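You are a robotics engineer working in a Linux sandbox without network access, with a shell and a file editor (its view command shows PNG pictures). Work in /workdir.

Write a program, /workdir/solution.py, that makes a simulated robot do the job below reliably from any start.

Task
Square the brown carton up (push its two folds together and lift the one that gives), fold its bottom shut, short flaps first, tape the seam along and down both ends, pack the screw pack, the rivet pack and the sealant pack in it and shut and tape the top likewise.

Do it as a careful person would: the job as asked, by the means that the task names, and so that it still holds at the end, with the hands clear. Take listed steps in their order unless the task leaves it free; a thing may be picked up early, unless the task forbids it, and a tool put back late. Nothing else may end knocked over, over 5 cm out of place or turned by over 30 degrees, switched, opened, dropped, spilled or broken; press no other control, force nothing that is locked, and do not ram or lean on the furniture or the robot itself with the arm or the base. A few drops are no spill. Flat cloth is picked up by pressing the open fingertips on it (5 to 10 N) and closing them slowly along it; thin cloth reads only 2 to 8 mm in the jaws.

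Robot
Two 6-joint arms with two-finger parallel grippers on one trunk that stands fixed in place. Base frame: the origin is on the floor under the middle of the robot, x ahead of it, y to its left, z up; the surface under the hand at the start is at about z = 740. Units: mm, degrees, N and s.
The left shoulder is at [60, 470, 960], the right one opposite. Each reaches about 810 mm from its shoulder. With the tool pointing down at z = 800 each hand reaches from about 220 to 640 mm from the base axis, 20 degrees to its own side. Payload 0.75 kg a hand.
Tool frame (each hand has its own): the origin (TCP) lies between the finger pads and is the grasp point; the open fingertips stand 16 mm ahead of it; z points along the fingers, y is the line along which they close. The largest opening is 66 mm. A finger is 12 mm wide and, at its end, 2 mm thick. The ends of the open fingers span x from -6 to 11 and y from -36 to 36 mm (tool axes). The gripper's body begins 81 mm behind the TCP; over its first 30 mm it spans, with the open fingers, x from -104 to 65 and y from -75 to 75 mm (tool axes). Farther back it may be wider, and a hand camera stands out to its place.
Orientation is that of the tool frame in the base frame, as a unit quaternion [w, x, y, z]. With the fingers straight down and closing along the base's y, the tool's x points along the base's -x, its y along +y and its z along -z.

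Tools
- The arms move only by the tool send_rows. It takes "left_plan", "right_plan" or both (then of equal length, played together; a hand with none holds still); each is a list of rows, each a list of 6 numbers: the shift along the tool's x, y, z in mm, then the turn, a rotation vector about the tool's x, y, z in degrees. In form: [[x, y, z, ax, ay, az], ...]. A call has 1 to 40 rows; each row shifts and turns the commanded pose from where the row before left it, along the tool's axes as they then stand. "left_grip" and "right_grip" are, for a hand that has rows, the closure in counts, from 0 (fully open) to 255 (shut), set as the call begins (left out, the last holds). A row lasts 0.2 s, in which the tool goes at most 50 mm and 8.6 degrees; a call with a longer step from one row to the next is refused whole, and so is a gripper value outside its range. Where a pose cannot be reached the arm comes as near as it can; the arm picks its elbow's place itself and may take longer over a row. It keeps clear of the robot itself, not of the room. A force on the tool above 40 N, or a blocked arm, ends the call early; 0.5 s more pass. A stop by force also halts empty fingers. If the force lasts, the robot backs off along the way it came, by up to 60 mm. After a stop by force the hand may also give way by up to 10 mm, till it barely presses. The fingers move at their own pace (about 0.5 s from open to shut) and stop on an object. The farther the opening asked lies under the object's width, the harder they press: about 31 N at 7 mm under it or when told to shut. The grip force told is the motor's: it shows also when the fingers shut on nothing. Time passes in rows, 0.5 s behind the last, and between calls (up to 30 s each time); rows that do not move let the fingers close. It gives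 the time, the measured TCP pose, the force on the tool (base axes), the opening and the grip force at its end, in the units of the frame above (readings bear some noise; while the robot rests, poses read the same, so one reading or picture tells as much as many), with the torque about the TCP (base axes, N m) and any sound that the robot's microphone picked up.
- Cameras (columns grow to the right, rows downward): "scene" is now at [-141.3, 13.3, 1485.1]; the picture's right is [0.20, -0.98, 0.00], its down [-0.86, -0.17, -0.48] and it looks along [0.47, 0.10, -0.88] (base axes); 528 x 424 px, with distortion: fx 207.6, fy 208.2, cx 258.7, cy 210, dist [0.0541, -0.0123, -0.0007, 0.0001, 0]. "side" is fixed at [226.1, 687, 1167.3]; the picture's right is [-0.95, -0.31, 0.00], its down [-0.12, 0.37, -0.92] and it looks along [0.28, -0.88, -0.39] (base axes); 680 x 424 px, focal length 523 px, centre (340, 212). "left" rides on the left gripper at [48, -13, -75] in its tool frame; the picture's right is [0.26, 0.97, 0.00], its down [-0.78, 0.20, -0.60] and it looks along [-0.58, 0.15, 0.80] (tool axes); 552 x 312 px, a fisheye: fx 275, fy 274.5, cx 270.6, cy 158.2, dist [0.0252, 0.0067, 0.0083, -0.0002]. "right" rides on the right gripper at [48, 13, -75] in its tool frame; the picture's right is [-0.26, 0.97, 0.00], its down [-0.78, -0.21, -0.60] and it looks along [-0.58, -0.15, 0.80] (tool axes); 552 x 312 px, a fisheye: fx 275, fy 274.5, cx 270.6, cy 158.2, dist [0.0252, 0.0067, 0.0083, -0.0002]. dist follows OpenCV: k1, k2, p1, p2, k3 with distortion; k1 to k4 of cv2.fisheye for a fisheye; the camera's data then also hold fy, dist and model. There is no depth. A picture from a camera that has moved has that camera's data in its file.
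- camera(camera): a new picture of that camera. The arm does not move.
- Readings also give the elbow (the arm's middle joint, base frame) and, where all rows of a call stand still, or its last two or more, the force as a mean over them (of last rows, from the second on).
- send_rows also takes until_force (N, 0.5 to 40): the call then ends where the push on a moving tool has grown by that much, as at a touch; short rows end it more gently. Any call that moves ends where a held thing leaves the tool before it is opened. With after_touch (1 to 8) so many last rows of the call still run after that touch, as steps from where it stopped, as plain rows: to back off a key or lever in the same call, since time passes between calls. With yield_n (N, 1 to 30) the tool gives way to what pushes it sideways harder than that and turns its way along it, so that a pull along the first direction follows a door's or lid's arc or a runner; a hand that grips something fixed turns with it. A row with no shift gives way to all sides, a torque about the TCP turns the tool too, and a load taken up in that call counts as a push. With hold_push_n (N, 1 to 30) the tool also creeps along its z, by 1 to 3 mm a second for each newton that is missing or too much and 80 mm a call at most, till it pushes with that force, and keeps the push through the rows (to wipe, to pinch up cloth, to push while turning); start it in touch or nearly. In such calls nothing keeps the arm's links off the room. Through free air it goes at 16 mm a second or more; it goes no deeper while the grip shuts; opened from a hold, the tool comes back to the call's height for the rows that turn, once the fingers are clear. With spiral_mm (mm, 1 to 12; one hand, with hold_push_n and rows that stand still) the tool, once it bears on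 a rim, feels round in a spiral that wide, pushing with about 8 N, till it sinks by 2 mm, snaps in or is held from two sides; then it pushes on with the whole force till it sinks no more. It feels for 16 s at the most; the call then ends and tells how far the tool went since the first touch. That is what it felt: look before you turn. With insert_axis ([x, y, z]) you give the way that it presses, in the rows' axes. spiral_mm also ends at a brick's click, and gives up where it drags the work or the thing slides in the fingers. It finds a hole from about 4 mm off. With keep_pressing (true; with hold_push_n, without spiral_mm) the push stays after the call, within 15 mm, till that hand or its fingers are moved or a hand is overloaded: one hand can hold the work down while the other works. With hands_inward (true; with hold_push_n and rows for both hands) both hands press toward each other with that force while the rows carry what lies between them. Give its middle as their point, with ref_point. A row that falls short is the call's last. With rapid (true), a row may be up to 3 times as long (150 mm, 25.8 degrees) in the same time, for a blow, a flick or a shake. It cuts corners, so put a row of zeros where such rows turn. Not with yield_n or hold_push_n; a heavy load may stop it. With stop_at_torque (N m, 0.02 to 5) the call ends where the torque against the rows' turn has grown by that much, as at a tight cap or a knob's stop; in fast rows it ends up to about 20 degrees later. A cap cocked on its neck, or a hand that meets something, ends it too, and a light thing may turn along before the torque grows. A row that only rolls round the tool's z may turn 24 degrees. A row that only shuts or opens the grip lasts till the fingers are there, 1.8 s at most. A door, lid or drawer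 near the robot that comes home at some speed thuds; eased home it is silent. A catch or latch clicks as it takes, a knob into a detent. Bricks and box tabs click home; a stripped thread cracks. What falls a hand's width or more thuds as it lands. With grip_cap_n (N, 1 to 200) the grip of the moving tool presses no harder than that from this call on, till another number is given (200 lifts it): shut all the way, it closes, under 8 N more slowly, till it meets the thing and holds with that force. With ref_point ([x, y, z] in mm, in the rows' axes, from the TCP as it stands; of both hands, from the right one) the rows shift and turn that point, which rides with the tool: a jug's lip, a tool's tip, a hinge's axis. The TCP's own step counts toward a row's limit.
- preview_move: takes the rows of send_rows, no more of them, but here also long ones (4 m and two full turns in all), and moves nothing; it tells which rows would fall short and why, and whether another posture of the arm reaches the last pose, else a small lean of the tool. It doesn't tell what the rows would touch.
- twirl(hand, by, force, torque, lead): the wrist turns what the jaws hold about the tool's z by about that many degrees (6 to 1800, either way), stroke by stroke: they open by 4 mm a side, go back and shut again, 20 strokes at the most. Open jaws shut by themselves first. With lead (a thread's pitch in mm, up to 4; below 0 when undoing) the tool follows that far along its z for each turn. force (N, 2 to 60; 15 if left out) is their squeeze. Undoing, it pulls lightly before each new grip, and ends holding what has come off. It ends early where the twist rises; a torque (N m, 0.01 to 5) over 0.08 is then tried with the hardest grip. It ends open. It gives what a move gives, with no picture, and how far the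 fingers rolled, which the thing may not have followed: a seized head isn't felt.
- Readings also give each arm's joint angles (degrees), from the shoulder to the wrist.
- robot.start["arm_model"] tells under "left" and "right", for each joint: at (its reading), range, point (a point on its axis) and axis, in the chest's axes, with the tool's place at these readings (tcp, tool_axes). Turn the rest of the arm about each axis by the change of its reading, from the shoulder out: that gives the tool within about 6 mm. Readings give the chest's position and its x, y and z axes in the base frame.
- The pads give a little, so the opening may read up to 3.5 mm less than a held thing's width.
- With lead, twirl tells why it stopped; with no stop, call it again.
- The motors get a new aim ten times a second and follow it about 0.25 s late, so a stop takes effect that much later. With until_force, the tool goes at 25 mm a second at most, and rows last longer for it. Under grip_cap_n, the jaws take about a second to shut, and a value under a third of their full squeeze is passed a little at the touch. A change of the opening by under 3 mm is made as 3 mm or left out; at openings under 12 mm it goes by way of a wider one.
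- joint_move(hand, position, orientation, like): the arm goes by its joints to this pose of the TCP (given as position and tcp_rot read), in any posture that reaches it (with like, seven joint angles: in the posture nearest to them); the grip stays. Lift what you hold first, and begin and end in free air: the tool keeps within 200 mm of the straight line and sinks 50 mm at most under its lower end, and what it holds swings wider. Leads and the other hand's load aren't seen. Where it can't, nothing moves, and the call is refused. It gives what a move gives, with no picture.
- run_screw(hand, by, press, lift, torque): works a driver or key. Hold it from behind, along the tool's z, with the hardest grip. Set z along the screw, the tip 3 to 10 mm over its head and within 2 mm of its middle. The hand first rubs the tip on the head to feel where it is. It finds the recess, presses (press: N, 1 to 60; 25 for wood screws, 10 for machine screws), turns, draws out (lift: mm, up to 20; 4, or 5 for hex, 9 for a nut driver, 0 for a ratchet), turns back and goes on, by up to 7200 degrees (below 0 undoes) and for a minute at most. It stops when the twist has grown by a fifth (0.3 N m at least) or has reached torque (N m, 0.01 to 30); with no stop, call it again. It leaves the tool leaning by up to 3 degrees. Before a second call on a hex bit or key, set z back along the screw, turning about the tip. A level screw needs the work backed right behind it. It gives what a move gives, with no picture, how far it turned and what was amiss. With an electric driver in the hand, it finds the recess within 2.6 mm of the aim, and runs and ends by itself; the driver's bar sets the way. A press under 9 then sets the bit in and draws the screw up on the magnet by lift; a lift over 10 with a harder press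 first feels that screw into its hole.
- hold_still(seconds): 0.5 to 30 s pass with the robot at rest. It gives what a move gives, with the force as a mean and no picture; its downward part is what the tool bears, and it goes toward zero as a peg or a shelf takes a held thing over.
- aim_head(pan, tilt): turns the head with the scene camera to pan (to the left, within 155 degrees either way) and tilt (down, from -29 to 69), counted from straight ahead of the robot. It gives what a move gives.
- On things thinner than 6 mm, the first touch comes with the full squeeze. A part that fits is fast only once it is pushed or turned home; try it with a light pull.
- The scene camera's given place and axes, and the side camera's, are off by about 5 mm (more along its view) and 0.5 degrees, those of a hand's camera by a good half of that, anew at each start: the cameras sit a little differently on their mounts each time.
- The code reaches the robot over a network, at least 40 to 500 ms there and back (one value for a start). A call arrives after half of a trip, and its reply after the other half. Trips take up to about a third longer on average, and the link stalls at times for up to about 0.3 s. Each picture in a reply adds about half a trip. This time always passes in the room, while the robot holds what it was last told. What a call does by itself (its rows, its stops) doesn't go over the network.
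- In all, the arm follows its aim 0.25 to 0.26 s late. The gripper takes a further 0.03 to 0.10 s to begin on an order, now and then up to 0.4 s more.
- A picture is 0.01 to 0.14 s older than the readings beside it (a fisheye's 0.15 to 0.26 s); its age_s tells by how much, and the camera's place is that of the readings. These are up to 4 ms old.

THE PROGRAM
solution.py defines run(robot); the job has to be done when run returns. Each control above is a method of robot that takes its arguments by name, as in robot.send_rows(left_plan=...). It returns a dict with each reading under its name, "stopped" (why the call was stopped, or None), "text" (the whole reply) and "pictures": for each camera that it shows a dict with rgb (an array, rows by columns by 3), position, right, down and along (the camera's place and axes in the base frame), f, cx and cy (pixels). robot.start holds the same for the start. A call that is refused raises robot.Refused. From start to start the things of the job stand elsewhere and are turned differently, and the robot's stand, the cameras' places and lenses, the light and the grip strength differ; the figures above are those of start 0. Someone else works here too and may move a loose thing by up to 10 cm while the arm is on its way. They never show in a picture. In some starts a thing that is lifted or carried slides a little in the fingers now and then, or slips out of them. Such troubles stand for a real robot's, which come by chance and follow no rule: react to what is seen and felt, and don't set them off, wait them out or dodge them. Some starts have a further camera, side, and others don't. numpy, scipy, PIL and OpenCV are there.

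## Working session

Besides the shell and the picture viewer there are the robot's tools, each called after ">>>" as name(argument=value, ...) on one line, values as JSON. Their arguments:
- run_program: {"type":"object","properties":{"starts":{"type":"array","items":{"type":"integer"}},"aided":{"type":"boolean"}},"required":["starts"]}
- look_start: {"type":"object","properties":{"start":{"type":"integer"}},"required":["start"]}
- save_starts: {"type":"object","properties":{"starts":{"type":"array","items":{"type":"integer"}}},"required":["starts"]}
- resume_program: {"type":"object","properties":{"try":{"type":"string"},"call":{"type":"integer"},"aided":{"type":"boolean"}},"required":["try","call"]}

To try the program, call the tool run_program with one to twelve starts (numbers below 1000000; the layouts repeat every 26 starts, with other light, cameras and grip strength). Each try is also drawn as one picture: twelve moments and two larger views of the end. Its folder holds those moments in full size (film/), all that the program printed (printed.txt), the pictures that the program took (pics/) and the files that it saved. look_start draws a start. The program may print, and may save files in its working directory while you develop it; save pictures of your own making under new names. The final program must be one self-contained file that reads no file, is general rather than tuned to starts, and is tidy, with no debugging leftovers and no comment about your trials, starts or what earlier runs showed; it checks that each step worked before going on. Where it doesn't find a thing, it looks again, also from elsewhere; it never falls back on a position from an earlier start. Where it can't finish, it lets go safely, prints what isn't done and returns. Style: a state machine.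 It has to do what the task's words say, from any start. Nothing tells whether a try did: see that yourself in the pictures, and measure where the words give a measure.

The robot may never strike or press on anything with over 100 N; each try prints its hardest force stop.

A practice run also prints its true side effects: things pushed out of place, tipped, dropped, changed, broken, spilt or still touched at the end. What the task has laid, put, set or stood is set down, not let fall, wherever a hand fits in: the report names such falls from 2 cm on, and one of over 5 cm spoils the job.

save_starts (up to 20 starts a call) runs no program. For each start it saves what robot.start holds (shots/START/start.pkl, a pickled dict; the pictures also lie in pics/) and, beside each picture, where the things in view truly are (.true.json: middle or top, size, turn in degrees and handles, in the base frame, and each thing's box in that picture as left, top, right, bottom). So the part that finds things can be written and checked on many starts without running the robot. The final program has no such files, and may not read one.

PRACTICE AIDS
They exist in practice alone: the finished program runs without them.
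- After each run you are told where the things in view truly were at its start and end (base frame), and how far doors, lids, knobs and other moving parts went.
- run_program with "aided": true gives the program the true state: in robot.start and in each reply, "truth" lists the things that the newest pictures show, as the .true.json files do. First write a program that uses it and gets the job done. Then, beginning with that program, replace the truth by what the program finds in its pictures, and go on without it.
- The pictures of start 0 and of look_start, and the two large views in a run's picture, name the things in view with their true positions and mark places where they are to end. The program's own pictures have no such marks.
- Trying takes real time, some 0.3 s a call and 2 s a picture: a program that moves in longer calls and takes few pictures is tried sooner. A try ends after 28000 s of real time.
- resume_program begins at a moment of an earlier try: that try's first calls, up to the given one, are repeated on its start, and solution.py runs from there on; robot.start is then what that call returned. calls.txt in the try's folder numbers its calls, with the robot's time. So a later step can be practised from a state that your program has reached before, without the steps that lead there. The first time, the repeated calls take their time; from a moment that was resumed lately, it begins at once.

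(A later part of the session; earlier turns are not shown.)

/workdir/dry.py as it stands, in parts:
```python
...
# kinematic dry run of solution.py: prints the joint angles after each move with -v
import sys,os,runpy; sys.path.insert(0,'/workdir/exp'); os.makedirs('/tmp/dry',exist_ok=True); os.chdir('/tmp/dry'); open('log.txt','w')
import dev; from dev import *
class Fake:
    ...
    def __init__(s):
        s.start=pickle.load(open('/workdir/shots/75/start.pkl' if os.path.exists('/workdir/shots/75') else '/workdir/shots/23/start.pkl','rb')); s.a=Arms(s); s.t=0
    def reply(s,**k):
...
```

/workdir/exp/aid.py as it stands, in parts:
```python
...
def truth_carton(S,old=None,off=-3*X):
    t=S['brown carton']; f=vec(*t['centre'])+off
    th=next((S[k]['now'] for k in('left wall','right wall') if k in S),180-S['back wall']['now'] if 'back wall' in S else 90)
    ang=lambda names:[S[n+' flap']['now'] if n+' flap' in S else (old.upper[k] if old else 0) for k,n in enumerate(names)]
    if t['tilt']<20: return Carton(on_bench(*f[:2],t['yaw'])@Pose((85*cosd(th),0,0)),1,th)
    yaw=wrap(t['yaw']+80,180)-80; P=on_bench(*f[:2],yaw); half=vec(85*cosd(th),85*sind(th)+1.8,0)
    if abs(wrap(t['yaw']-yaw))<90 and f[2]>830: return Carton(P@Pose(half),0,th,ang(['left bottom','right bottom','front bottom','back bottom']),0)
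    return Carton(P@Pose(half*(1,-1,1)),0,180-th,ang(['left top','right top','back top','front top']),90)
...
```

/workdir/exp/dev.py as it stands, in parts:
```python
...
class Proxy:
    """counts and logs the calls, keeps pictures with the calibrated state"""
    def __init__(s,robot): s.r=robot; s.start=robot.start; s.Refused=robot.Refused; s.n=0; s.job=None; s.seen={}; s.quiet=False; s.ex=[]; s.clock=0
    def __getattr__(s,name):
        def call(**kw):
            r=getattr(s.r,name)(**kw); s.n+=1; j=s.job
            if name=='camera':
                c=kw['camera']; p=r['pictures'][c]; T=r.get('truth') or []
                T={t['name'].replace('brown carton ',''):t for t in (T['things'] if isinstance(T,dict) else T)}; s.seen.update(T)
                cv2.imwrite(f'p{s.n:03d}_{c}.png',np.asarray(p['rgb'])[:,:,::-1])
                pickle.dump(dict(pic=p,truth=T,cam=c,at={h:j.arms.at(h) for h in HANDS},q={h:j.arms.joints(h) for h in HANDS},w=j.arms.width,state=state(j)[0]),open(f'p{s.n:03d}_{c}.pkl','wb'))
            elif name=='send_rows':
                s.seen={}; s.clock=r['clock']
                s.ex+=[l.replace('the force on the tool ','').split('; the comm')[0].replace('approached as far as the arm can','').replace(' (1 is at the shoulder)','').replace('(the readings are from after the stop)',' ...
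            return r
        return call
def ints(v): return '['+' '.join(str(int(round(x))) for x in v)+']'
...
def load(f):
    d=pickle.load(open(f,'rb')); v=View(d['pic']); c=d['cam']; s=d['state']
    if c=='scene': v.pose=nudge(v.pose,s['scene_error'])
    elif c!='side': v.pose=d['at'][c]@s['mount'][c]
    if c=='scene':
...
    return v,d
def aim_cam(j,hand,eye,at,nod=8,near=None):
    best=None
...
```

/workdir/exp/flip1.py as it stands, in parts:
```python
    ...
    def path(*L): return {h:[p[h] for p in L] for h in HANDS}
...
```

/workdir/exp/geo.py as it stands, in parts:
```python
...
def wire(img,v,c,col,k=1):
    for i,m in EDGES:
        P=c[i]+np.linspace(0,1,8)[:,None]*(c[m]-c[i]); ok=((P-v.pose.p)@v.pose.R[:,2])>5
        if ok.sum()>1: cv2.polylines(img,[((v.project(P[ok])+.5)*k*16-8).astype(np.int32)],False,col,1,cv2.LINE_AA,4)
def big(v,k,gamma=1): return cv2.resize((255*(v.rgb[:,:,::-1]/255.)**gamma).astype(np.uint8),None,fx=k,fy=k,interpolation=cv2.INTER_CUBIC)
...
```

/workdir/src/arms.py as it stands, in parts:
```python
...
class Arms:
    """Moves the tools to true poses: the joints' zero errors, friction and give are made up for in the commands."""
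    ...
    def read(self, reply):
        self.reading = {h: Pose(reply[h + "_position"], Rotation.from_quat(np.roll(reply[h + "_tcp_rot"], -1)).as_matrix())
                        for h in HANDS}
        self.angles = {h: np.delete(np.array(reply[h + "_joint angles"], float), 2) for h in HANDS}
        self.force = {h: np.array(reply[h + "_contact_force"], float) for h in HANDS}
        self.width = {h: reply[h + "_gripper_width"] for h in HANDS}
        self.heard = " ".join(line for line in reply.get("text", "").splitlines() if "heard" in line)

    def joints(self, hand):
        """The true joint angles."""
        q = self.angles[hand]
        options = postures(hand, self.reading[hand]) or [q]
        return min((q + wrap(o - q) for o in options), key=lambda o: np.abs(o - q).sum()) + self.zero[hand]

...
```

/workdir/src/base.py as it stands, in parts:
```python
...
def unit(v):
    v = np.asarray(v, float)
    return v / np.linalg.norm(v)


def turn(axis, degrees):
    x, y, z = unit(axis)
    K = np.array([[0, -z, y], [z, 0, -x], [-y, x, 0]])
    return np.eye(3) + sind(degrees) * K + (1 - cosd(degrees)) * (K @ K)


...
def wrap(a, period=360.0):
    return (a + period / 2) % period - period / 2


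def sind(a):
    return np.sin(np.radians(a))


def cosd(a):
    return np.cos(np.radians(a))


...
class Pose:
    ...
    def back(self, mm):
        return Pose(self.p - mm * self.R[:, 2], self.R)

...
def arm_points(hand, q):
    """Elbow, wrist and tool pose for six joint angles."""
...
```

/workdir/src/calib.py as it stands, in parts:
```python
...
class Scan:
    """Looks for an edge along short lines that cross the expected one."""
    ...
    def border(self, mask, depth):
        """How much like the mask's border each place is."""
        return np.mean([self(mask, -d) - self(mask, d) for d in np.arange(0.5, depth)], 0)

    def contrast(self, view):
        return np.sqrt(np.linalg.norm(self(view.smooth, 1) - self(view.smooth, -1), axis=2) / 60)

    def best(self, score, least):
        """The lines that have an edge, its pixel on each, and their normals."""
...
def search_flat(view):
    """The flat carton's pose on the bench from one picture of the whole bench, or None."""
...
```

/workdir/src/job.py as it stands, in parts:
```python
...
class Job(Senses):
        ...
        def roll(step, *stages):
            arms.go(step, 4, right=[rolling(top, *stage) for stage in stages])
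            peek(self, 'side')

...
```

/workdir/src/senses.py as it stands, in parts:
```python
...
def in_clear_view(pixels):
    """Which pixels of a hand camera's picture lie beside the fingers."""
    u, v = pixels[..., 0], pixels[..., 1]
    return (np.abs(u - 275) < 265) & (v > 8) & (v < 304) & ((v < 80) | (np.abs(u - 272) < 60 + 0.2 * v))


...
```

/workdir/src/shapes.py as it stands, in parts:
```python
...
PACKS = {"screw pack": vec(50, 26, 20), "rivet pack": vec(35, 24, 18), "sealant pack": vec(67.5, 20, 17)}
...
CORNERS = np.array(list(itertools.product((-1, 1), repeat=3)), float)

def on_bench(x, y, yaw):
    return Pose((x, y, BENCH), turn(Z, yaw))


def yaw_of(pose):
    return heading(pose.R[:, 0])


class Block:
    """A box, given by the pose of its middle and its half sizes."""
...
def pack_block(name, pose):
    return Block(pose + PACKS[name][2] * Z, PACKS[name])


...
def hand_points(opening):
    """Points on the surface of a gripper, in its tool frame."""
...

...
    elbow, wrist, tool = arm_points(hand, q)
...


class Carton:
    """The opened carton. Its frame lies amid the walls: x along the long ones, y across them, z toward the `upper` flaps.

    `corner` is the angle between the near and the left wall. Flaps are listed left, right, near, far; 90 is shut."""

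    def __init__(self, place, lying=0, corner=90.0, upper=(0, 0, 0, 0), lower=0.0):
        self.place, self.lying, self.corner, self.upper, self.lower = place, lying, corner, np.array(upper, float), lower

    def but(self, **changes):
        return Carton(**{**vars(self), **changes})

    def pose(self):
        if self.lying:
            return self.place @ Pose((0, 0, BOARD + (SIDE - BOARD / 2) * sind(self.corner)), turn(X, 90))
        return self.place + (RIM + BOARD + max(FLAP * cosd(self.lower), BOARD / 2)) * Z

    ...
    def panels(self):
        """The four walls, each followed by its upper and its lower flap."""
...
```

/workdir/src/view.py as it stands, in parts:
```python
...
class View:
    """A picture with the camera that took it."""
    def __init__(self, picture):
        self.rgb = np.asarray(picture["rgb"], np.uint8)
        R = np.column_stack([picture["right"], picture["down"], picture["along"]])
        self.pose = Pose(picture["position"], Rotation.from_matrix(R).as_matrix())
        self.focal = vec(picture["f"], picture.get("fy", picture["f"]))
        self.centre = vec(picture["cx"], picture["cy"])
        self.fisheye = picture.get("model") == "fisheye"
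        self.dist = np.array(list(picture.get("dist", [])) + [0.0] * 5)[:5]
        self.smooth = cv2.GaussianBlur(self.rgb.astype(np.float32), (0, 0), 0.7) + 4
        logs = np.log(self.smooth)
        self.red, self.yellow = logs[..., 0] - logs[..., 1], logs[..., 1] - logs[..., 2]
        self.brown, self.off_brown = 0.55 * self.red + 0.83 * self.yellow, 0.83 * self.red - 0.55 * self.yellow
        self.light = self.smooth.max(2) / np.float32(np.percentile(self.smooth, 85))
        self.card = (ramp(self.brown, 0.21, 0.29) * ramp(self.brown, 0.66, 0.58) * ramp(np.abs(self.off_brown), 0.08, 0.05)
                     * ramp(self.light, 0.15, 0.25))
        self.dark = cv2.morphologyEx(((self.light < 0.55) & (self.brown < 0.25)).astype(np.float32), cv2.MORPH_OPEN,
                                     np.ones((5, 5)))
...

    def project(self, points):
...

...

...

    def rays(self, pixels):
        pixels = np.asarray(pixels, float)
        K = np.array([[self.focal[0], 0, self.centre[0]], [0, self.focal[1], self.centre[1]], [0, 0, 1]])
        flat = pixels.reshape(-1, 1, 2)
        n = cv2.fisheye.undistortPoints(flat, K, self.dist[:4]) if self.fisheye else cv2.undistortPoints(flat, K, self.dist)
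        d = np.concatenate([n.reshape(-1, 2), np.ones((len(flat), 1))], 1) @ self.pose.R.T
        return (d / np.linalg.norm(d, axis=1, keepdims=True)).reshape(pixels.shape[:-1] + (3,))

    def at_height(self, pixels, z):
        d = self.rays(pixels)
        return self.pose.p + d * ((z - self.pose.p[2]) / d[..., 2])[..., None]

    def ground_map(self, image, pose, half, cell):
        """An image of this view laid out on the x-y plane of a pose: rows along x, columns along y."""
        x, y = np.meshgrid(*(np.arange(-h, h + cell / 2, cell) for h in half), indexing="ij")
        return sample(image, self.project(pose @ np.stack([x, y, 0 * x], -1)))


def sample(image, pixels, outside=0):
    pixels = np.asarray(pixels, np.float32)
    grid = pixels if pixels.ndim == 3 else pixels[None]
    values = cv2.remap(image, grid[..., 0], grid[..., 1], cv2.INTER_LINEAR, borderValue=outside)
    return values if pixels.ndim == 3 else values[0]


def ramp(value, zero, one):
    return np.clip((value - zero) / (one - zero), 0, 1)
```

View /workdir/v/a.png

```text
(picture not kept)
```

```bash
cd /workdir && cat > src/fit.py <<'E'
# ---------------------------------------------------------------- fitting solid things to pictures

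def silhouette(view, solids):
    """How many of some convex solids, each given by its corners, cover each pixel; two at the most."""
    blank = np.zeros(view.light.shape, np.uint8)
    hulls = [cv2.convexHull((16 * view.project(corners)).astype(np.int32)) for corners in solids]
    return np.minimum(sum(cv2.fillConvexPoly(blank.copy(), hull, 1, shift=4) for hull in hulls), 2)


class Fit:
    """Fits a thing to the pixels of its colour. `solids` gives its convex parts for the numbers x, y, yaw and maybe more."""

    def __init__(self, view, colour, solids):
        self.view, self.colour, self.solids = view, colour.astype(np.float32), solids

    def slide(self, numbers, reach):
        """The best place within some millimetres for the silhouette as it is, and its score."""
        view, solids = self.view, self.solids(*numbers)
        cover, middle = silhouette(view, solids), np.concatenate(solids).mean(0)
        (u, v, w, h), r = cv2.boundingRect(cover), int(reach * view.scale(middle))
        if not w:
            return 0.0, numbers
        evidence = np.pad((self.colour - 0.4) * (1 - view.hidden), r)[v:v + h + 2 * r, u:u + w + 2 * r]
        _, score, _, corner = cv2.minMaxLoc(cv2.matchTemplate(evidence, cover[v:v + h, u:u + w].astype(np.float32), cv2.TM_CCORR))
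        shift = view.at_height(view.project(middle) + corner - r, middle[2]) - middle
        return score, np.r_[numbers[:2] + shift[:2], numbers[2:]]

    def search(self, guesses, reach):
        rough = sorted((self.slide(vec(*guess), reach) for guess in guesses), key=lambda found: -found[0])
        return max((self.slide(numbers, 15) for _, numbers in rough[:20]), key=lambda found: found[0])[1]

    def rim(self, numbers):
        """Unhidden points of the silhouette's rim, as weights of the solids' corners, with their pixels and outward normals."""
        view, solids = self.view, self.solids(*numbers)
        corners, first, weights, normals = np.concatenate(solids), 0, [], []
        pixels, one = view.project(corners), np.eye(len(corners))
        for solid in solids:
            hull = first + cv2.convexHull(pixels[first:first + len(solid)].astype(np.float32), returnPoints=False).ravel()
            for a, b in zip(hull, np.roll(hull, -1)):
                du, dv = pixels[b] - pixels[a]
                count = int(np.hypot(du, dv) / 2.5)
                weights += [one[a] + (k + 0.5) / count * (one[b] - one[a]) for k in range(count)]
                normals += [unit((dv, -du)) for _ in range(count)]
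            first += len(solid)
        weights, normals = np.array(weights), np.array(normals)
        pixels = view.project(weights @ corners)
        covered = sample(silhouette(view, solids), pixels + (1.5 + 3 * view.scale(corners[0])) * normals) > 0
        free = ~covered & (sample(view.hidden, pixels + 2 * normals, 1) + sample(view.hidden, pixels - 2 * normals, 1) < 0.5)
        return weights[free], pixels[free], normals[free]

    def refine(self, numbers, spread):
        """The numbers with which the rim lies on the colour's border, and the share of the rim that then does."""
        view, start, share = self.view, numbers, 0.0
        near = 1 + view.scale(self.solids(*numbers)[0][0])
        for reach in near * vec(5, 3, 2, 2):
            weights, pixels, normals = self.rim(numbers)
            if len(pixels) < 10:
                return numbers, 0.0
            scan = Scan(pixels, normals, reach)
            i, found, normals = scan.best(scan.border(self.colour, 3) * scan.contrast(view) * (scan(view.hidden, 2) < 0.5), 0.2)
            errors = lambda n: ((view.project(weights[i] @ np.concatenate(self.solids(*n))) - found) * normals).sum(1)
            numbers = least_squares(lambda n: np.r_[errors(n) * 3 / reach, (n - start) / spread], numbers, loss="cauchy", x_scale=spread, max_nfev=8).x
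            share = (np.abs(errors(numbers)) < near).sum() / len(pixels)
        return numbers, share


def colour_of(name, view, place):
    """How much each pixel has the colour of a pack or of the gun's red parts; white is judged against what lies around a place."""
    if name == GUN:
        return ramp(view.red - view.yellow, 0.35, 0.65)
    if name == "screw pack":
        return ramp(-view.red - view.yellow, 0.35, 0.65)
    if name == "rivet pack":
        return ramp(view.yellow - 1.5 * view.red, 0.2, 0.5) * ramp(view.red, -0.05, 0.05)
    white = view.light * (np.abs(view.brown) < 0.22)
    around = view.ground_map(white, place, (160, 160), 5)
    dim, bright = np.percentile(np.r_[around[around > 0], 0, 1], (55, 98))
    return ramp(white, 0.75 * dim + 0.25 * bright, 0.4 * dim + 0.6 * bright)


def coloured_parts(name, pose):
    if name == GUN:
        return [pose @ Block(Pose((-89, -18, 0)), (64, 9, 22)).corners(), pose @ [(37 + 37 * cosd(a), 9 + 37 * sind(a), 26) for a in range(0, 360, 30)]]
    corners = pack_block(name, pose).corners()
    return [corners, corners[1::2]]


def find_thing(view, name, guess, reach, yaws):
    """Pose of a pack or the gun near a guess, on the same level, and how well it fits."""
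    level = lambda x, y, yaw: Pose((x, y, guess.p[2]), turn(Z, yaw))
    fit = Fit(view, colour_of(name, view, guess), lambda *numbers: coloured_parts(name, level(*numbers)))
    numbers = vec(*guess.p[:2], yaw_of(guess))
    for far in (reach, 20):
        numbers = fit.search([(*numbers[:2], yaw_of(guess) + yaw) for yaw in yaws], far)
    numbers, share = fit.refine(numbers, vec(20, 20, 10))
    return level(*numbers), share


def find_carton(view, guess, reach, yaws=(0,), corners=(0,)):
    """The carton near a guess, with its flaps as in that, and how well it fits."""
    shape = lambda x, y, yaw, corner=guess.corner: guess.but(place=on_bench(x, y, yaw), corner=corner)
    fit = Fit(view, view.card, lambda *numbers: [panel.corners() for panel in shape(*numbers).panels()])
    count = 3 + (len(corners) > 1)
    numbers = fit.search([(*guess.place.p[:2], yaw_of(guess.place) + yaw, guess.corner + corner)[:count] for yaw in yaws for corner in corners], reach)
    numbers, share = fit.refine(numbers, vec(20, 20, 8, 10)[:count])
    return shape(*numbers), share
E
echo "base arms view shapes calib fit flaps senses job" > src/ORDER
python3 - <<'E'
s=open('src/view.py').read()
s=s.replace('''    def rays(self''','''    def scale(self, point):
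        """Pixels per millimetre at a point."""
        offset = point - self.pose.p
        return self.focal[0] / (np.linalg.norm(offset) if self.fisheye else max(offset @ self.pose.R[:, 2], 50))

    def hide(self, balls):
        """Marks the pixels that the robot's own parts, given as balls, may hide."""
        for centre, radius in balls:
            cv2.circle(self.hidden, self.project(centre).round().astype(int).tolist(), int(radius * self.scale(centre) + 1), 1, -1)

    def rays(self''')
s=s.replace('''np.ones((5, 5)))
''','''np.ones((5, 5)))
        self.hidden = np.zeros(self.light.shape, np.float32)
''')
open('src/view.py','w').write(s)
s=open('src/shapes.py').read()
s=s.replace('CORNERS =','GUN = "tape gun"\nCORNERS =')
s=s.replace('''class Carton:''','''def arm_balls(hand, q, opening):
    """Centres and radii of balls that cover an arm."""
    elbow, wrist, tool = arm_points(hand, q)
    links = [*np.linspace(SHOULDER[hand] - 110 * Z, SHOULDER[hand], 4), *np.linspace(SHOULDER[hand], elbow, 10), *np.linspace(elbow, wrist, 10), tool.back(150).p]
    return [(p, 50) for p in links] + [(p, 14) for p in tool @ hand_points(round(opening))]


class Carton:''')
open('src/shapes.py','w').write(s)
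s=open('exp/dev.py').read()
s=s.replace("    return v,d\n","""    if c=='scene':
        for h in HANDS: v.hide(arm_balls(h,d['q'][h],d['w'][h]))
    elif c!='side': v.hidden[:]=~in_clear_view(np.indices(v.hidden.shape)[::-1].transpose(1,2,0))
    return v,d
""")
open('exp/dev.py','w').write(s)
E
cat > exp/t_things.py <<'E'
import sys,json,time; sys.path.insert(0,'/workdir/exp')
from aid import *
class R: pass
for n in sorted(map(int,os.listdir('/workdir/shots'))):
    r=R(); r.start=pickle.load(open(f'/workdir/shots/{n}/start.pkl','rb')); a=Arms(r); v=View(r.start['pictures']['scene'])
    for h in HANDS: v.hide(arm_balls(h,a.joints(h),66))
    T=json.load(open(f'/workdir/shots/{n}/pics/000_scene.true.json')); T={t['name'].replace('red ',''):t for t in (T['things'] if isinstance(T,dict) else T)}
    o=f'{n:3d}'; t0=time.time()
    for name in (*PACKS,GUN):
        P,s=find_thing(v,name,on_bench(440,-580,0)+29*Z,220,range(-40,41,10)) if name==GUN else find_thing(v,name,on_bench(430,100,0),220,range(0,180,15))
        t=T.get(name); e=ints([*(P.p-t['centre'])[:2],wrap(yaw_of(P)-t['yaw']-90*(name!=GUN),180)]) if t else '?'
        o+=f' {e:>14} {s:.2f}'
    print(o,f'{time.time()-t0:.1f}s')
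E
python3 exp/t_things.py
```

```text
  0       [8 0 -1] 0.96       [5 -4 7] 0.71  [190 -158 51] 0.52       [7 5 -2] 0.76 0.2s
  1    [-11 -3 -1] 0.60       [2 17 0] 1.00  [182 -166 44] 0.52              ? 0.75 0.2s
  2     [12 -6 -8] 0.44     [12 -2 14] 0.76      [12 -1 0] 0.90              ? 0.72 0.2s
  3     [19 -9 -1] 0.96    [19 -13 -5] 0.74    [24 -11 -1] 0.70              ? 0.74 0.2s
  4        [1 7 0] 0.96      [-3 4 -1] 0.60   [184 -50 90] 0.51              ? 0.71 0.2s
  5        [7 2 0] 0.85       [7 0 -4] 0.66 [197 -118 -76] 0.55     [10 -5 -2] 0.76 0.2s
  6    [-3 -11 -1] 0.57    [18 -10 -4] 0.86  [-158 -91 -7] 0.09    [26 -19 -2] 0.74 0.2s
  7   [361 322 65] 0.00      [2 -10 7] 0.77  [151 -187 68] 0.57     [-3 -1 -2] 0.74 0.2s
  8      [4 -4 -1] 0.92      [3 -7 -2] 0.66 [167 -135 -73] 0.52              ? 0.74 0.2s
  9    [407 91 78] 0.00      [-6 -7 3] 0.56  [196 -174 19] 0.55      [-9 5 -3] 0.73 0.2s
 10       [10 4 0] 0.93        [7 2 3] 0.81 [157 -225 -10] 0.62              ? 0.73 0.2s
 11  [172 -38 -90] 0.00      [6 -5 -6] 0.67  [198 -204 41] 0.73              ? 0.73 0.2s
 12   [343 125 84] 0.00     [18 -10 1] 0.72     [22 -9 -1] 0.62              ? 0.72 0.2s
 13   [197 342 40] 0.00       [2 -6 2] 0.60  [442 352 -88] 0.12      [5 -5 -2] 0.73 0.2s
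 14       [-5 7 2] 0.58       [-7 5 3] 0.71 [215 -167 -36] 0.61      [-4 5 -2] 0.71 0.2s
 15      [8 -5 -1] 0.86    [15 -10 -8] 0.68      [35 -3 4] 0.89              ? 0.67 0.2s
 16        [2 1 2] 0.57      [-7 -7 0] 0.54  [159 -200 27] 0.56      [1 -1 -2] 0.75 0.2s
 17      [-15 7 0] 0.60       [13 1 0] 0.65  [192 -182 10] 0.44       [2 0 -3] 0.72 0.2s
 18       [-5 4 0] 0.78       [-5 5 1] 0.87  [175 -100 79] 0.51              ? 0.74 0.2s
 19   [408 174 10] 0.00     [-1 -6 -3] 0.75  [217 -179 13] 0.56      [3 -2 -3] 0.72 0.2s
 20      [-22 0 0] 0.47      [-4 -6 2] 0.56 [134 -237 -29] 0.55      [6 -6 -2] 0.73 0.2s
 21    [404 80 50] 0.00       [8 -4 8] 0.56  [138 -127 -2] 0.52      [6 -6 -3] 0.77 0.2s
 22       [3 -3 0] 0.92      [0 -10 1] 0.56  [340 -250 67] 0.52       [2 0 -1] 0.74 0.2s
 23       [-4 1 0] 0.73      [-9 -3 0] 0.79  [215 -108 -3] 0.66       [-2 6 5] 0.59 0.2s
 24        [0 6 1] 0.67      [-3 4 -4] 0.81 [213 -108 -70] 0.60              ? 0.74 0.2s
 25      [11 -6 1] 0.69      [10 -5 3] 0.80  [227 -230 45] 0.54    [15 -20 -2] 0.76 0.2s
 49  [347 132 -32] 0.00       [3 -3 3] 0.73 [206 -173 -20] 0.50       [5 0 -2] 0.72 0.2s
 75       [-1 5 0] 0.54      [0 -3 -3] 0.68  [216 -173 -5] 0.59              ? 0.71 0.2s
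101       [-2 7 2] 0.52      [-3 -1 0] 0.68 [163 -214 -10] 0.51              ? 0.70 0.2s
127       [10 3 0] 0.50      [12 -3 7] 0.88  [227 -170 -7] 0.60      [9 -2 -3] 0.73 0.2s
153        [0 3 2] 0.55       [2 -2 7] 0.75 [204 -167 -33] 0.80              ? 0.72 0.2s
179    [-7 -21 -1] 0.60     [-2 -7 -3] 0.66  [210 -177 -5] 0.62              ? 0.72 0.2s
```

```bash
cd /workdir && python3 - <<'E'
s=open('src/fit.py').read()
s=s.replace('''        (u, v, w, h), r = cv2.boundingRect(cover), int(reach * view.scale(middle))
''','''        around = cv2.distanceTransform((cover == 0).astype(np.uint8), cv2.DIST_L2, 3) < 20 * view.scale(middle)
        (u, v, w, h), r = cv2.boundingRect(around.astype(np.uint8)), int(reach * view.scale(middle))
''')
s=s.replace('''        _, score, _, corner = cv2.minMaxLoc(cv2.matchTemplate(evidence, cover[v:v + h, u:u + w].astype(np.float32), cv2.TM_CCORR))
''','''        pattern = np.where(cover > 0, cover, -1.5 * around)[v:v + h, u:u + w].astype(np.float32)
        _, score, _, corner = cv2.minMaxLoc(cv2.matchTemplate(evidence, pattern, cv2.TM_CCORR))
''')
i=s.index('def colour_of'); k=s.index('def coloured_parts')
s=s[:i]+'''def colour_of(name, view, place):
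    """How much each pixel has the colour of a pack or of the gun's red parts, judged against what lies around a place."""
    def around(image, percent):
        return np.percentile(np.r_[0, (values := view.ground_map(image * (1 - view.hidden), place, (160, 160), 5))[values != 0]], percent)

    if name == GUN:
        return ramp(view.red - view.yellow, 0.3, 0.6)
    if name == "rivet pack":
        return ramp(view.yellow - 1.5 * view.red, 0.15, 0.5) * ramp(view.red, -0.05, 0.05)
    if name == "screw pack":
        return ramp(around(view.brown, 50) - view.brown, 0.12, 0.35) * ramp(view.light, 0.15, 0.3)
    white = view.light * (np.abs(view.brown) < 0.22)
    dim, bright = around(white, (50, 98))
    return ramp(white, 0.8 * dim + 0.2 * bright, 0.45 * dim + 0.55 * bright)


'''+s[k:]
open('src/fit.py','w').write(s)
E
python3 exp/t_things.py
```

```text
  0      [10 0 -1] 0.96      [7 -5 -2] 0.64  [190 -154 51] 0.52       [7 5 -1] 0.76 0.5s
  1      [1 14 -1] 0.96       [2 17 0] 0.95       [8 11 0] 0.90              ? 0.75 0.5s
  2       [8 -2 0] 0.96     [10 -2 11] 0.89      [12 -1 0] 0.90              ? 0.75 0.6s
  3     [20 -9 -1] 0.98    [19 -12 -7] 0.71     [24 -11 0] 0.73              ? 0.74 0.5s
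  4        [2 8 1] 1.00      [-2 4 -5] 0.68        [1 8 0] 0.85              ? 0.73 0.5s
  5        [9 3 0] 1.00        [7 5 1] 0.88      [34 4 -1] 1.00     [10 -5 -2] 0.76 0.5s
  6     [22 -10 1] 1.00    [19 -10 -2] 0.89   [-294 75 -7] 0.42    [26 -19 -1] 0.74 0.5s
  7       [3 -6 0] 1.00       [2 -8 1] 0.63  [152 -187 70] 0.60     [-2 -1 -2] 0.77 0.5s
  8      [6 -3 -1] 0.96      [4 -6 -5] 0.69 [156 -131 -88] 0.45              ? 0.74 0.5s
  9      [-3 -4 0] 0.95      [-7 -5 0] 0.74     [-3 -4 -3] 0.71      [-9 5 -2] 0.73 0.6s
 10       [10 4 0] 1.00        [8 3 1] 0.86   [158 -255 6] 0.62              ? 0.73 0.5s
 11        [2 1 0] 0.93      [6 -4 -7] 0.71  [-261 95 -46] 0.62              ? 0.73 0.5s
 12      [18 -9 0] 0.98     [17 -10 1] 0.89    [23 -10 -2] 0.63              ? 0.74 0.5s
 13       [4 -4 0] 1.00       [0 -5 0] 0.70    [38 155 -7] 0.72      [6 -5 -2] 0.76 0.5s
 14      [-4 7 -1] 0.98       [-9 5 0] 0.68     [-2 -2 -7] 1.00      [-3 5 -2] 0.74 0.5s
 15     [10 -5 -1] 1.00     [14 -9 -9] 0.68       [33 0 4] 1.00              ? 0.74 0.5s
 16      [1 -1 -1] 1.00      [-6 -7 0] 0.54  [155 -198 26] 0.56      [1 -1 -2] 0.77 0.5s
 17        [8 1 0] 0.98      [12 0 -3] 0.65   [-254 90 16] 0.38       [2 0 -3] 0.74 0.5s
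 18      [-4 6 -1] 1.00       [-4 5 0] 1.00      [-2 6 -1] 1.00              ? 0.74 0.5s
 19       [5 -3 0] 1.00      [0 -6 -2] 0.81    [16 -3 -12] 0.60      [4 -3 -3] 0.72 0.5s
 20       [0 -6 0] 0.93      [-4 -6 2] 0.74       [0 -4 1] 0.61      [6 -6 -2] 0.73 0.5s
 21      [10 -2 0] 0.95       [9 -5 4] 0.65  [137 -126 -2] 0.52      [6 -6 -2] 0.77 0.5s
 22       [5 -4 0] 0.94      [0 -10 2] 0.56     [29 -1 -1] 0.90       [2 0 -1] 0.75 0.5s
 23       [-4 1 0] 0.98     [-8 -2 -3] 0.83  [216 -108 -3] 0.66     [-5 10 -2] 0.71 0.5s
 24        [1 5 2] 1.00      [-3 4 -3] 0.83        [4 6 0] 0.67              ? 0.76 0.5s
 25      [12 -6 0] 0.98      [11 -4 2] 0.89     [17 -8 -1] 0.73    [15 -20 -1] 0.76 0.5s
 49       [4 -2 0] 1.00       [4 -2 1] 0.90  [-237 88 -80] 0.61       [5 0 -2] 0.72 0.5s
 75      [-1 5 -2] 0.94        [4 4 4] 0.79  [-105 -59 49] 0.40              ? 0.72 0.5s
101      [-3 6 -1] 0.98      [-3 -1 2] 0.68  [-193 96 -80] 0.48              ? 0.71 0.5s
127        [9 1 0] 1.00      [11 -3 6] 0.83   [-96 -61 50] 0.32      [9 -2 -3] 0.75 0.6s
153       [0 2 -2] 1.00       [2 -3 5] 0.71   [-92 -83 56] 0.40              ? 0.74 0.5s
179       [1 0 -1] 0.98     [-1 -6 -3] 0.72      [1 -5 -1] 0.60              ? 0.74 0.5s
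```

```bash
cd /workdir && cat > exp/t_carton.py <<'E'
import sys,json,time; sys.path.insert(0,'/workdir/exp')
from aid import *
rng=np.random.default_rng(0); tiles=[]
for f in [f for r in sys.argv[1:] for f in sorted(glob.glob(f'/workdir/runs/{r}*/p*scene.pkl'))]:
    v,d=load(f)
    if 'brown carton' not in d['truth'] or not d['state'].get('carton'): continue
    T=truth_carton(d['truth'],d['state']['carton']); o=f[14:17]+f[-15:-10]+f' c{T.corner:.0f} {ints(T.upper):>14}'; t0=time.time()
    for k in range(3):
        free=T.corner<60
        G=T.but(place=T.place@Pose((*rng.uniform(-20,20,2),0),turn(Z,rng.uniform(-5,5))),corner=T.corner+free*rng.uniform(-8,8))
        C,s=find_carton(v,G,40,(-4,0,4),(-6,0,6) if free else (0,)); e=T.place.inv()@C.place
        o+=f' {ints([*e.p[:2],yaw_of(e),C.corner-T.corner]):>14} {s:.2f}'
    print(o,f'{(time.time()-t0)/3:.1f}s')
    im=big(v,2); u,w=(2*v.project(T.pose().p)).astype(int); im[cv2.resize(v.hidden,None,fx=2,fy=2)>0,0]=120; im[cv2.resize(v.card,None,fx=2,fy=2)>.5,1]+=30
    for p in C.panels(): wire(im,v,p.corners(),(0,0,255),2)
    tiles.append(im[w-120:w+100,u-110:u+110])
tiles+=[0*tiles[0]]*(-len(tiles)%7); cv2.imwrite('/workdir/v/a.png',np.vstack([np.hstack(tiles[i:i+7]) for i in range(0,len(tiles),7)]))
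E
python3 exp/t_carton.py 060 062
```

```text
060/p104 c29      [0 0 0 0]     [3 6 0 -3] 0.97     [3 6 0 -3] 0.98     [3 6 0 -3] 0.98 0.2s
060/p115 c42      [0 0 0 0]     [4 5 2 -4] 0.79     [3 5 2 -4] 0.79     [3 5 2 -4] 0.79 0.2s
062/p127 c80      [0 0 0 0]     [1 8 -2 0] 0.81     [1 8 -2 0] 0.82     [1 8 -2 0] 0.80 0.1s
062/p132 c89     [90 0 0 0]      [1 6 0 0] 0.99      [1 6 0 0] 0.99      [1 6 0 0] 0.99 0.1s
062/p135 c88    [87 0 -1 0]      [0 6 0 0] 0.81      [0 6 0 0] 0.82      [0 6 0 0] 0.81 0.1s
062/p138 c89    [84 0 -1 0]      [1 6 0 0] 0.86      [1 6 0 0] 0.86      [1 6 0 0] 0.86 0.1s
062/p145 c90  [82 106 -1 0]      [0 4 0 0] 0.69      [0 4 0 0] 0.69      [0 4 0 0] 0.69 0.1s
062/p148 c90   [82 88 -1 0]     [-1 5 0 0] 0.73     [-1 5 0 0] 0.72     [-1 5 0 0] 0.72 0.1s
062/p151 c92   [80 82 -1 0]     [0 6 -2 0] 0.71     [0 6 -2 0] 0.70     [0 5 -1 0] 0.70 0.1s
062/p157 c90  [88 87 48 19]      [2 8 0 0] 0.79      [2 8 0 0] 0.79      [2 8 0 0] 0.79 0.1s
062/p161 c90  [90 90 21 90]     [1 6 -5 0] 0.66     [1 7 -5 0] 0.66     [1 7 -5 0] 0.66 0.1s
062/p166 c90  [90 90 26 90]     [-1 0 0 0] 0.77     [-1 1 0 0] 0.76     [-1 0 0 0] 0.77 0.1s
062/p170 c90  [90 90 90 90]     [1 6 -1 0] 0.67     [1 7 -1 0] 0.68     [1 6 -1 0] 0.66 0.1s
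062/p173 c90  [90 90 90 90]     [1 5 -1 0] 0.86     [1 5 -1 0] 0.86     [1 5 -1 0] 0.86 0.1s
062/p175 c90  [90 90 90 90]     [1 5 -1 0] 0.87     [1 5 -1 0] 0.87     [1 4 -1 0] 0.91 0.1s
062/p176 c90  [90 90 90 90]     [1 4 -1 0] 0.92     [1 4 -1 0] 0.90     [1 4 -1 0] 0.90 0.1s
```

View /workdir/v/a.png

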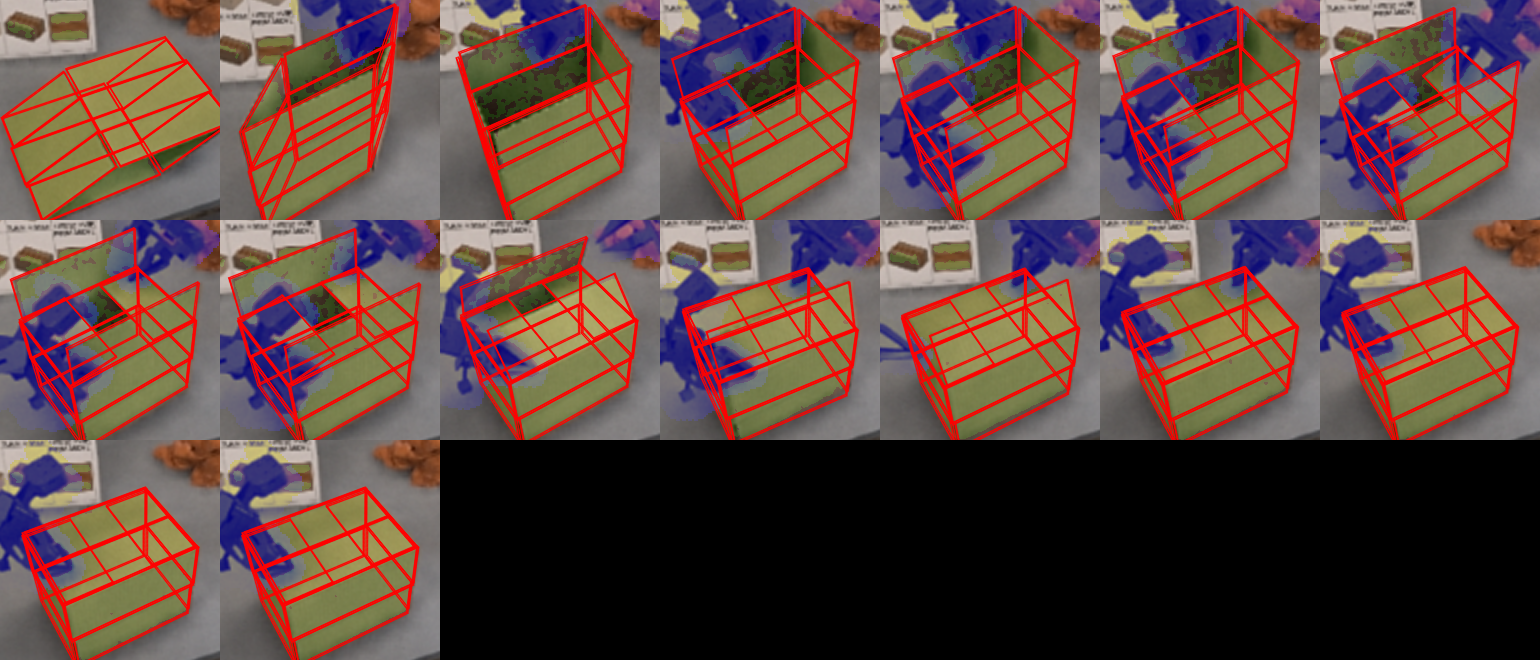

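```bash
cd /workdir && cat > /tmp/t.py <<'E'
import sys; sys.path.insert(0,'/workdir/exp')
from aid import *
tiles=[]
for f in ('060*/p104','062*/p132','062*/p176'):
    v,d=load(glob.glob(f'/workdir/runs/{f}_scene.pkl')[0]); T=truth_carton(d['truth'],d['state']['carton'])
    fit=Fit(v,v.card,lambda *n:[p.corners() for p in T.panels()]); W,px,N=fit.rim([0]); k=5
    im=big(v,k); u,w=(k*v.project(T.pose().p)).astype(int)
    sc=Scan(px,N,4); i,found,_=sc.best(sc.border(v.card,3)*sc.contrast(v),.2)
    for p in px: cv2.circle(im,((p+.5)*k).astype(int).tolist(),1,(0,0,255),-1)
    for p in found: cv2.circle(im,((p+.5)*k).astype(int).tolist(),1,(0,255,0),-1)
    tiles.append(im[w-290:w+290,u-290:u+290])
print(d['state']['scene_error'])
for n in (78,83,88):
    v,d=load(glob.glob(f'/workdir/runs/060*/p{n:03d}_scene.pkl')[0]); P=search_flat(v); print(P.p-d['truth']['brown carton']['centre'],v.pose.p,d['pic']['position'],d['pic']['along'])
for f in sorted(glob.glob('/workdir/runs/010*/p*_scene.pkl'))[:2]:
    d=pickle.load(open(f,'rb')); print(d['pic']['position'],d['pic']['along'])
v,d=load(glob.glob(f'/workdir/runs/060*/p034_scene.pkl')[0])
for n in PACKS: P,s=find_thing(v,n,on_bench(430,100,0),220,range(0,180,15)); print(n,P.p-d['truth'][n]['centre'],s)
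v,d=load(glob.glob(f'/workdir/runs/060*/p076_scene.pkl')[0])
for n in PACKS: P,s=find_thing(v,n,Pose((80,0,TABLE)),150,range(0,180,15)); print(n,P.p-d['truth'][n]['centre'],s)
P,s=find_thing(v,GUN,on_bench(440,-580,0)+29*Z,220,range(-40,41,10)); print(P.p-(446,-568,769),yaw_of(P),s)
cv2.imwrite('/workdir/v/a.png',np.hstack(tiles))
E
python3 /tmp/t.py
```

```text
[ 1.9  2.7  7.4  0.  -0.  -0.1]
[-2.9 -0.3 -2. ] [-130.7  -29.7 1492. ] [-132.5  -27.  1499.4] [ 0.6 -0.2 -0.8]
[-3.8 -0.3 -2. ] [-130.7  -29.7 1492. ] [-132.5  -27.  1499.4] [ 0.6 -0.2 -0.8]
[-3.3 -0.5 -2. ] [-130.7  -29.7 1492. ] [-132.5  -27.  1499.4] [ 0.6 -0.2 -0.8]
[-132.5  -27.  1499.4] [ 0.6 -0.2 -0.8]
[-132.5  -27.  1499.4] [ 0.6 -0.2 -0.8]
screw pack [ -1.6   1.1 -20. ] 1.0
rivet pack [ -1.8  -0.3 -18. ] 0.7631578947368421
sealant pack [ -0.9  -1.2 -17. ] 0.6964285714285714
screw pack [ -0.7   2.6 -20. ] 0.6067415730337079
rivet pack [ -1.7   3.1 -18. ] 0.9552238805970149
sealant pack [ -1.9  -0.4 -17. ] 0.9797979797979798
[-6.6 -0.1  0. ] 13.705063709703957 0.7045454545454546
```

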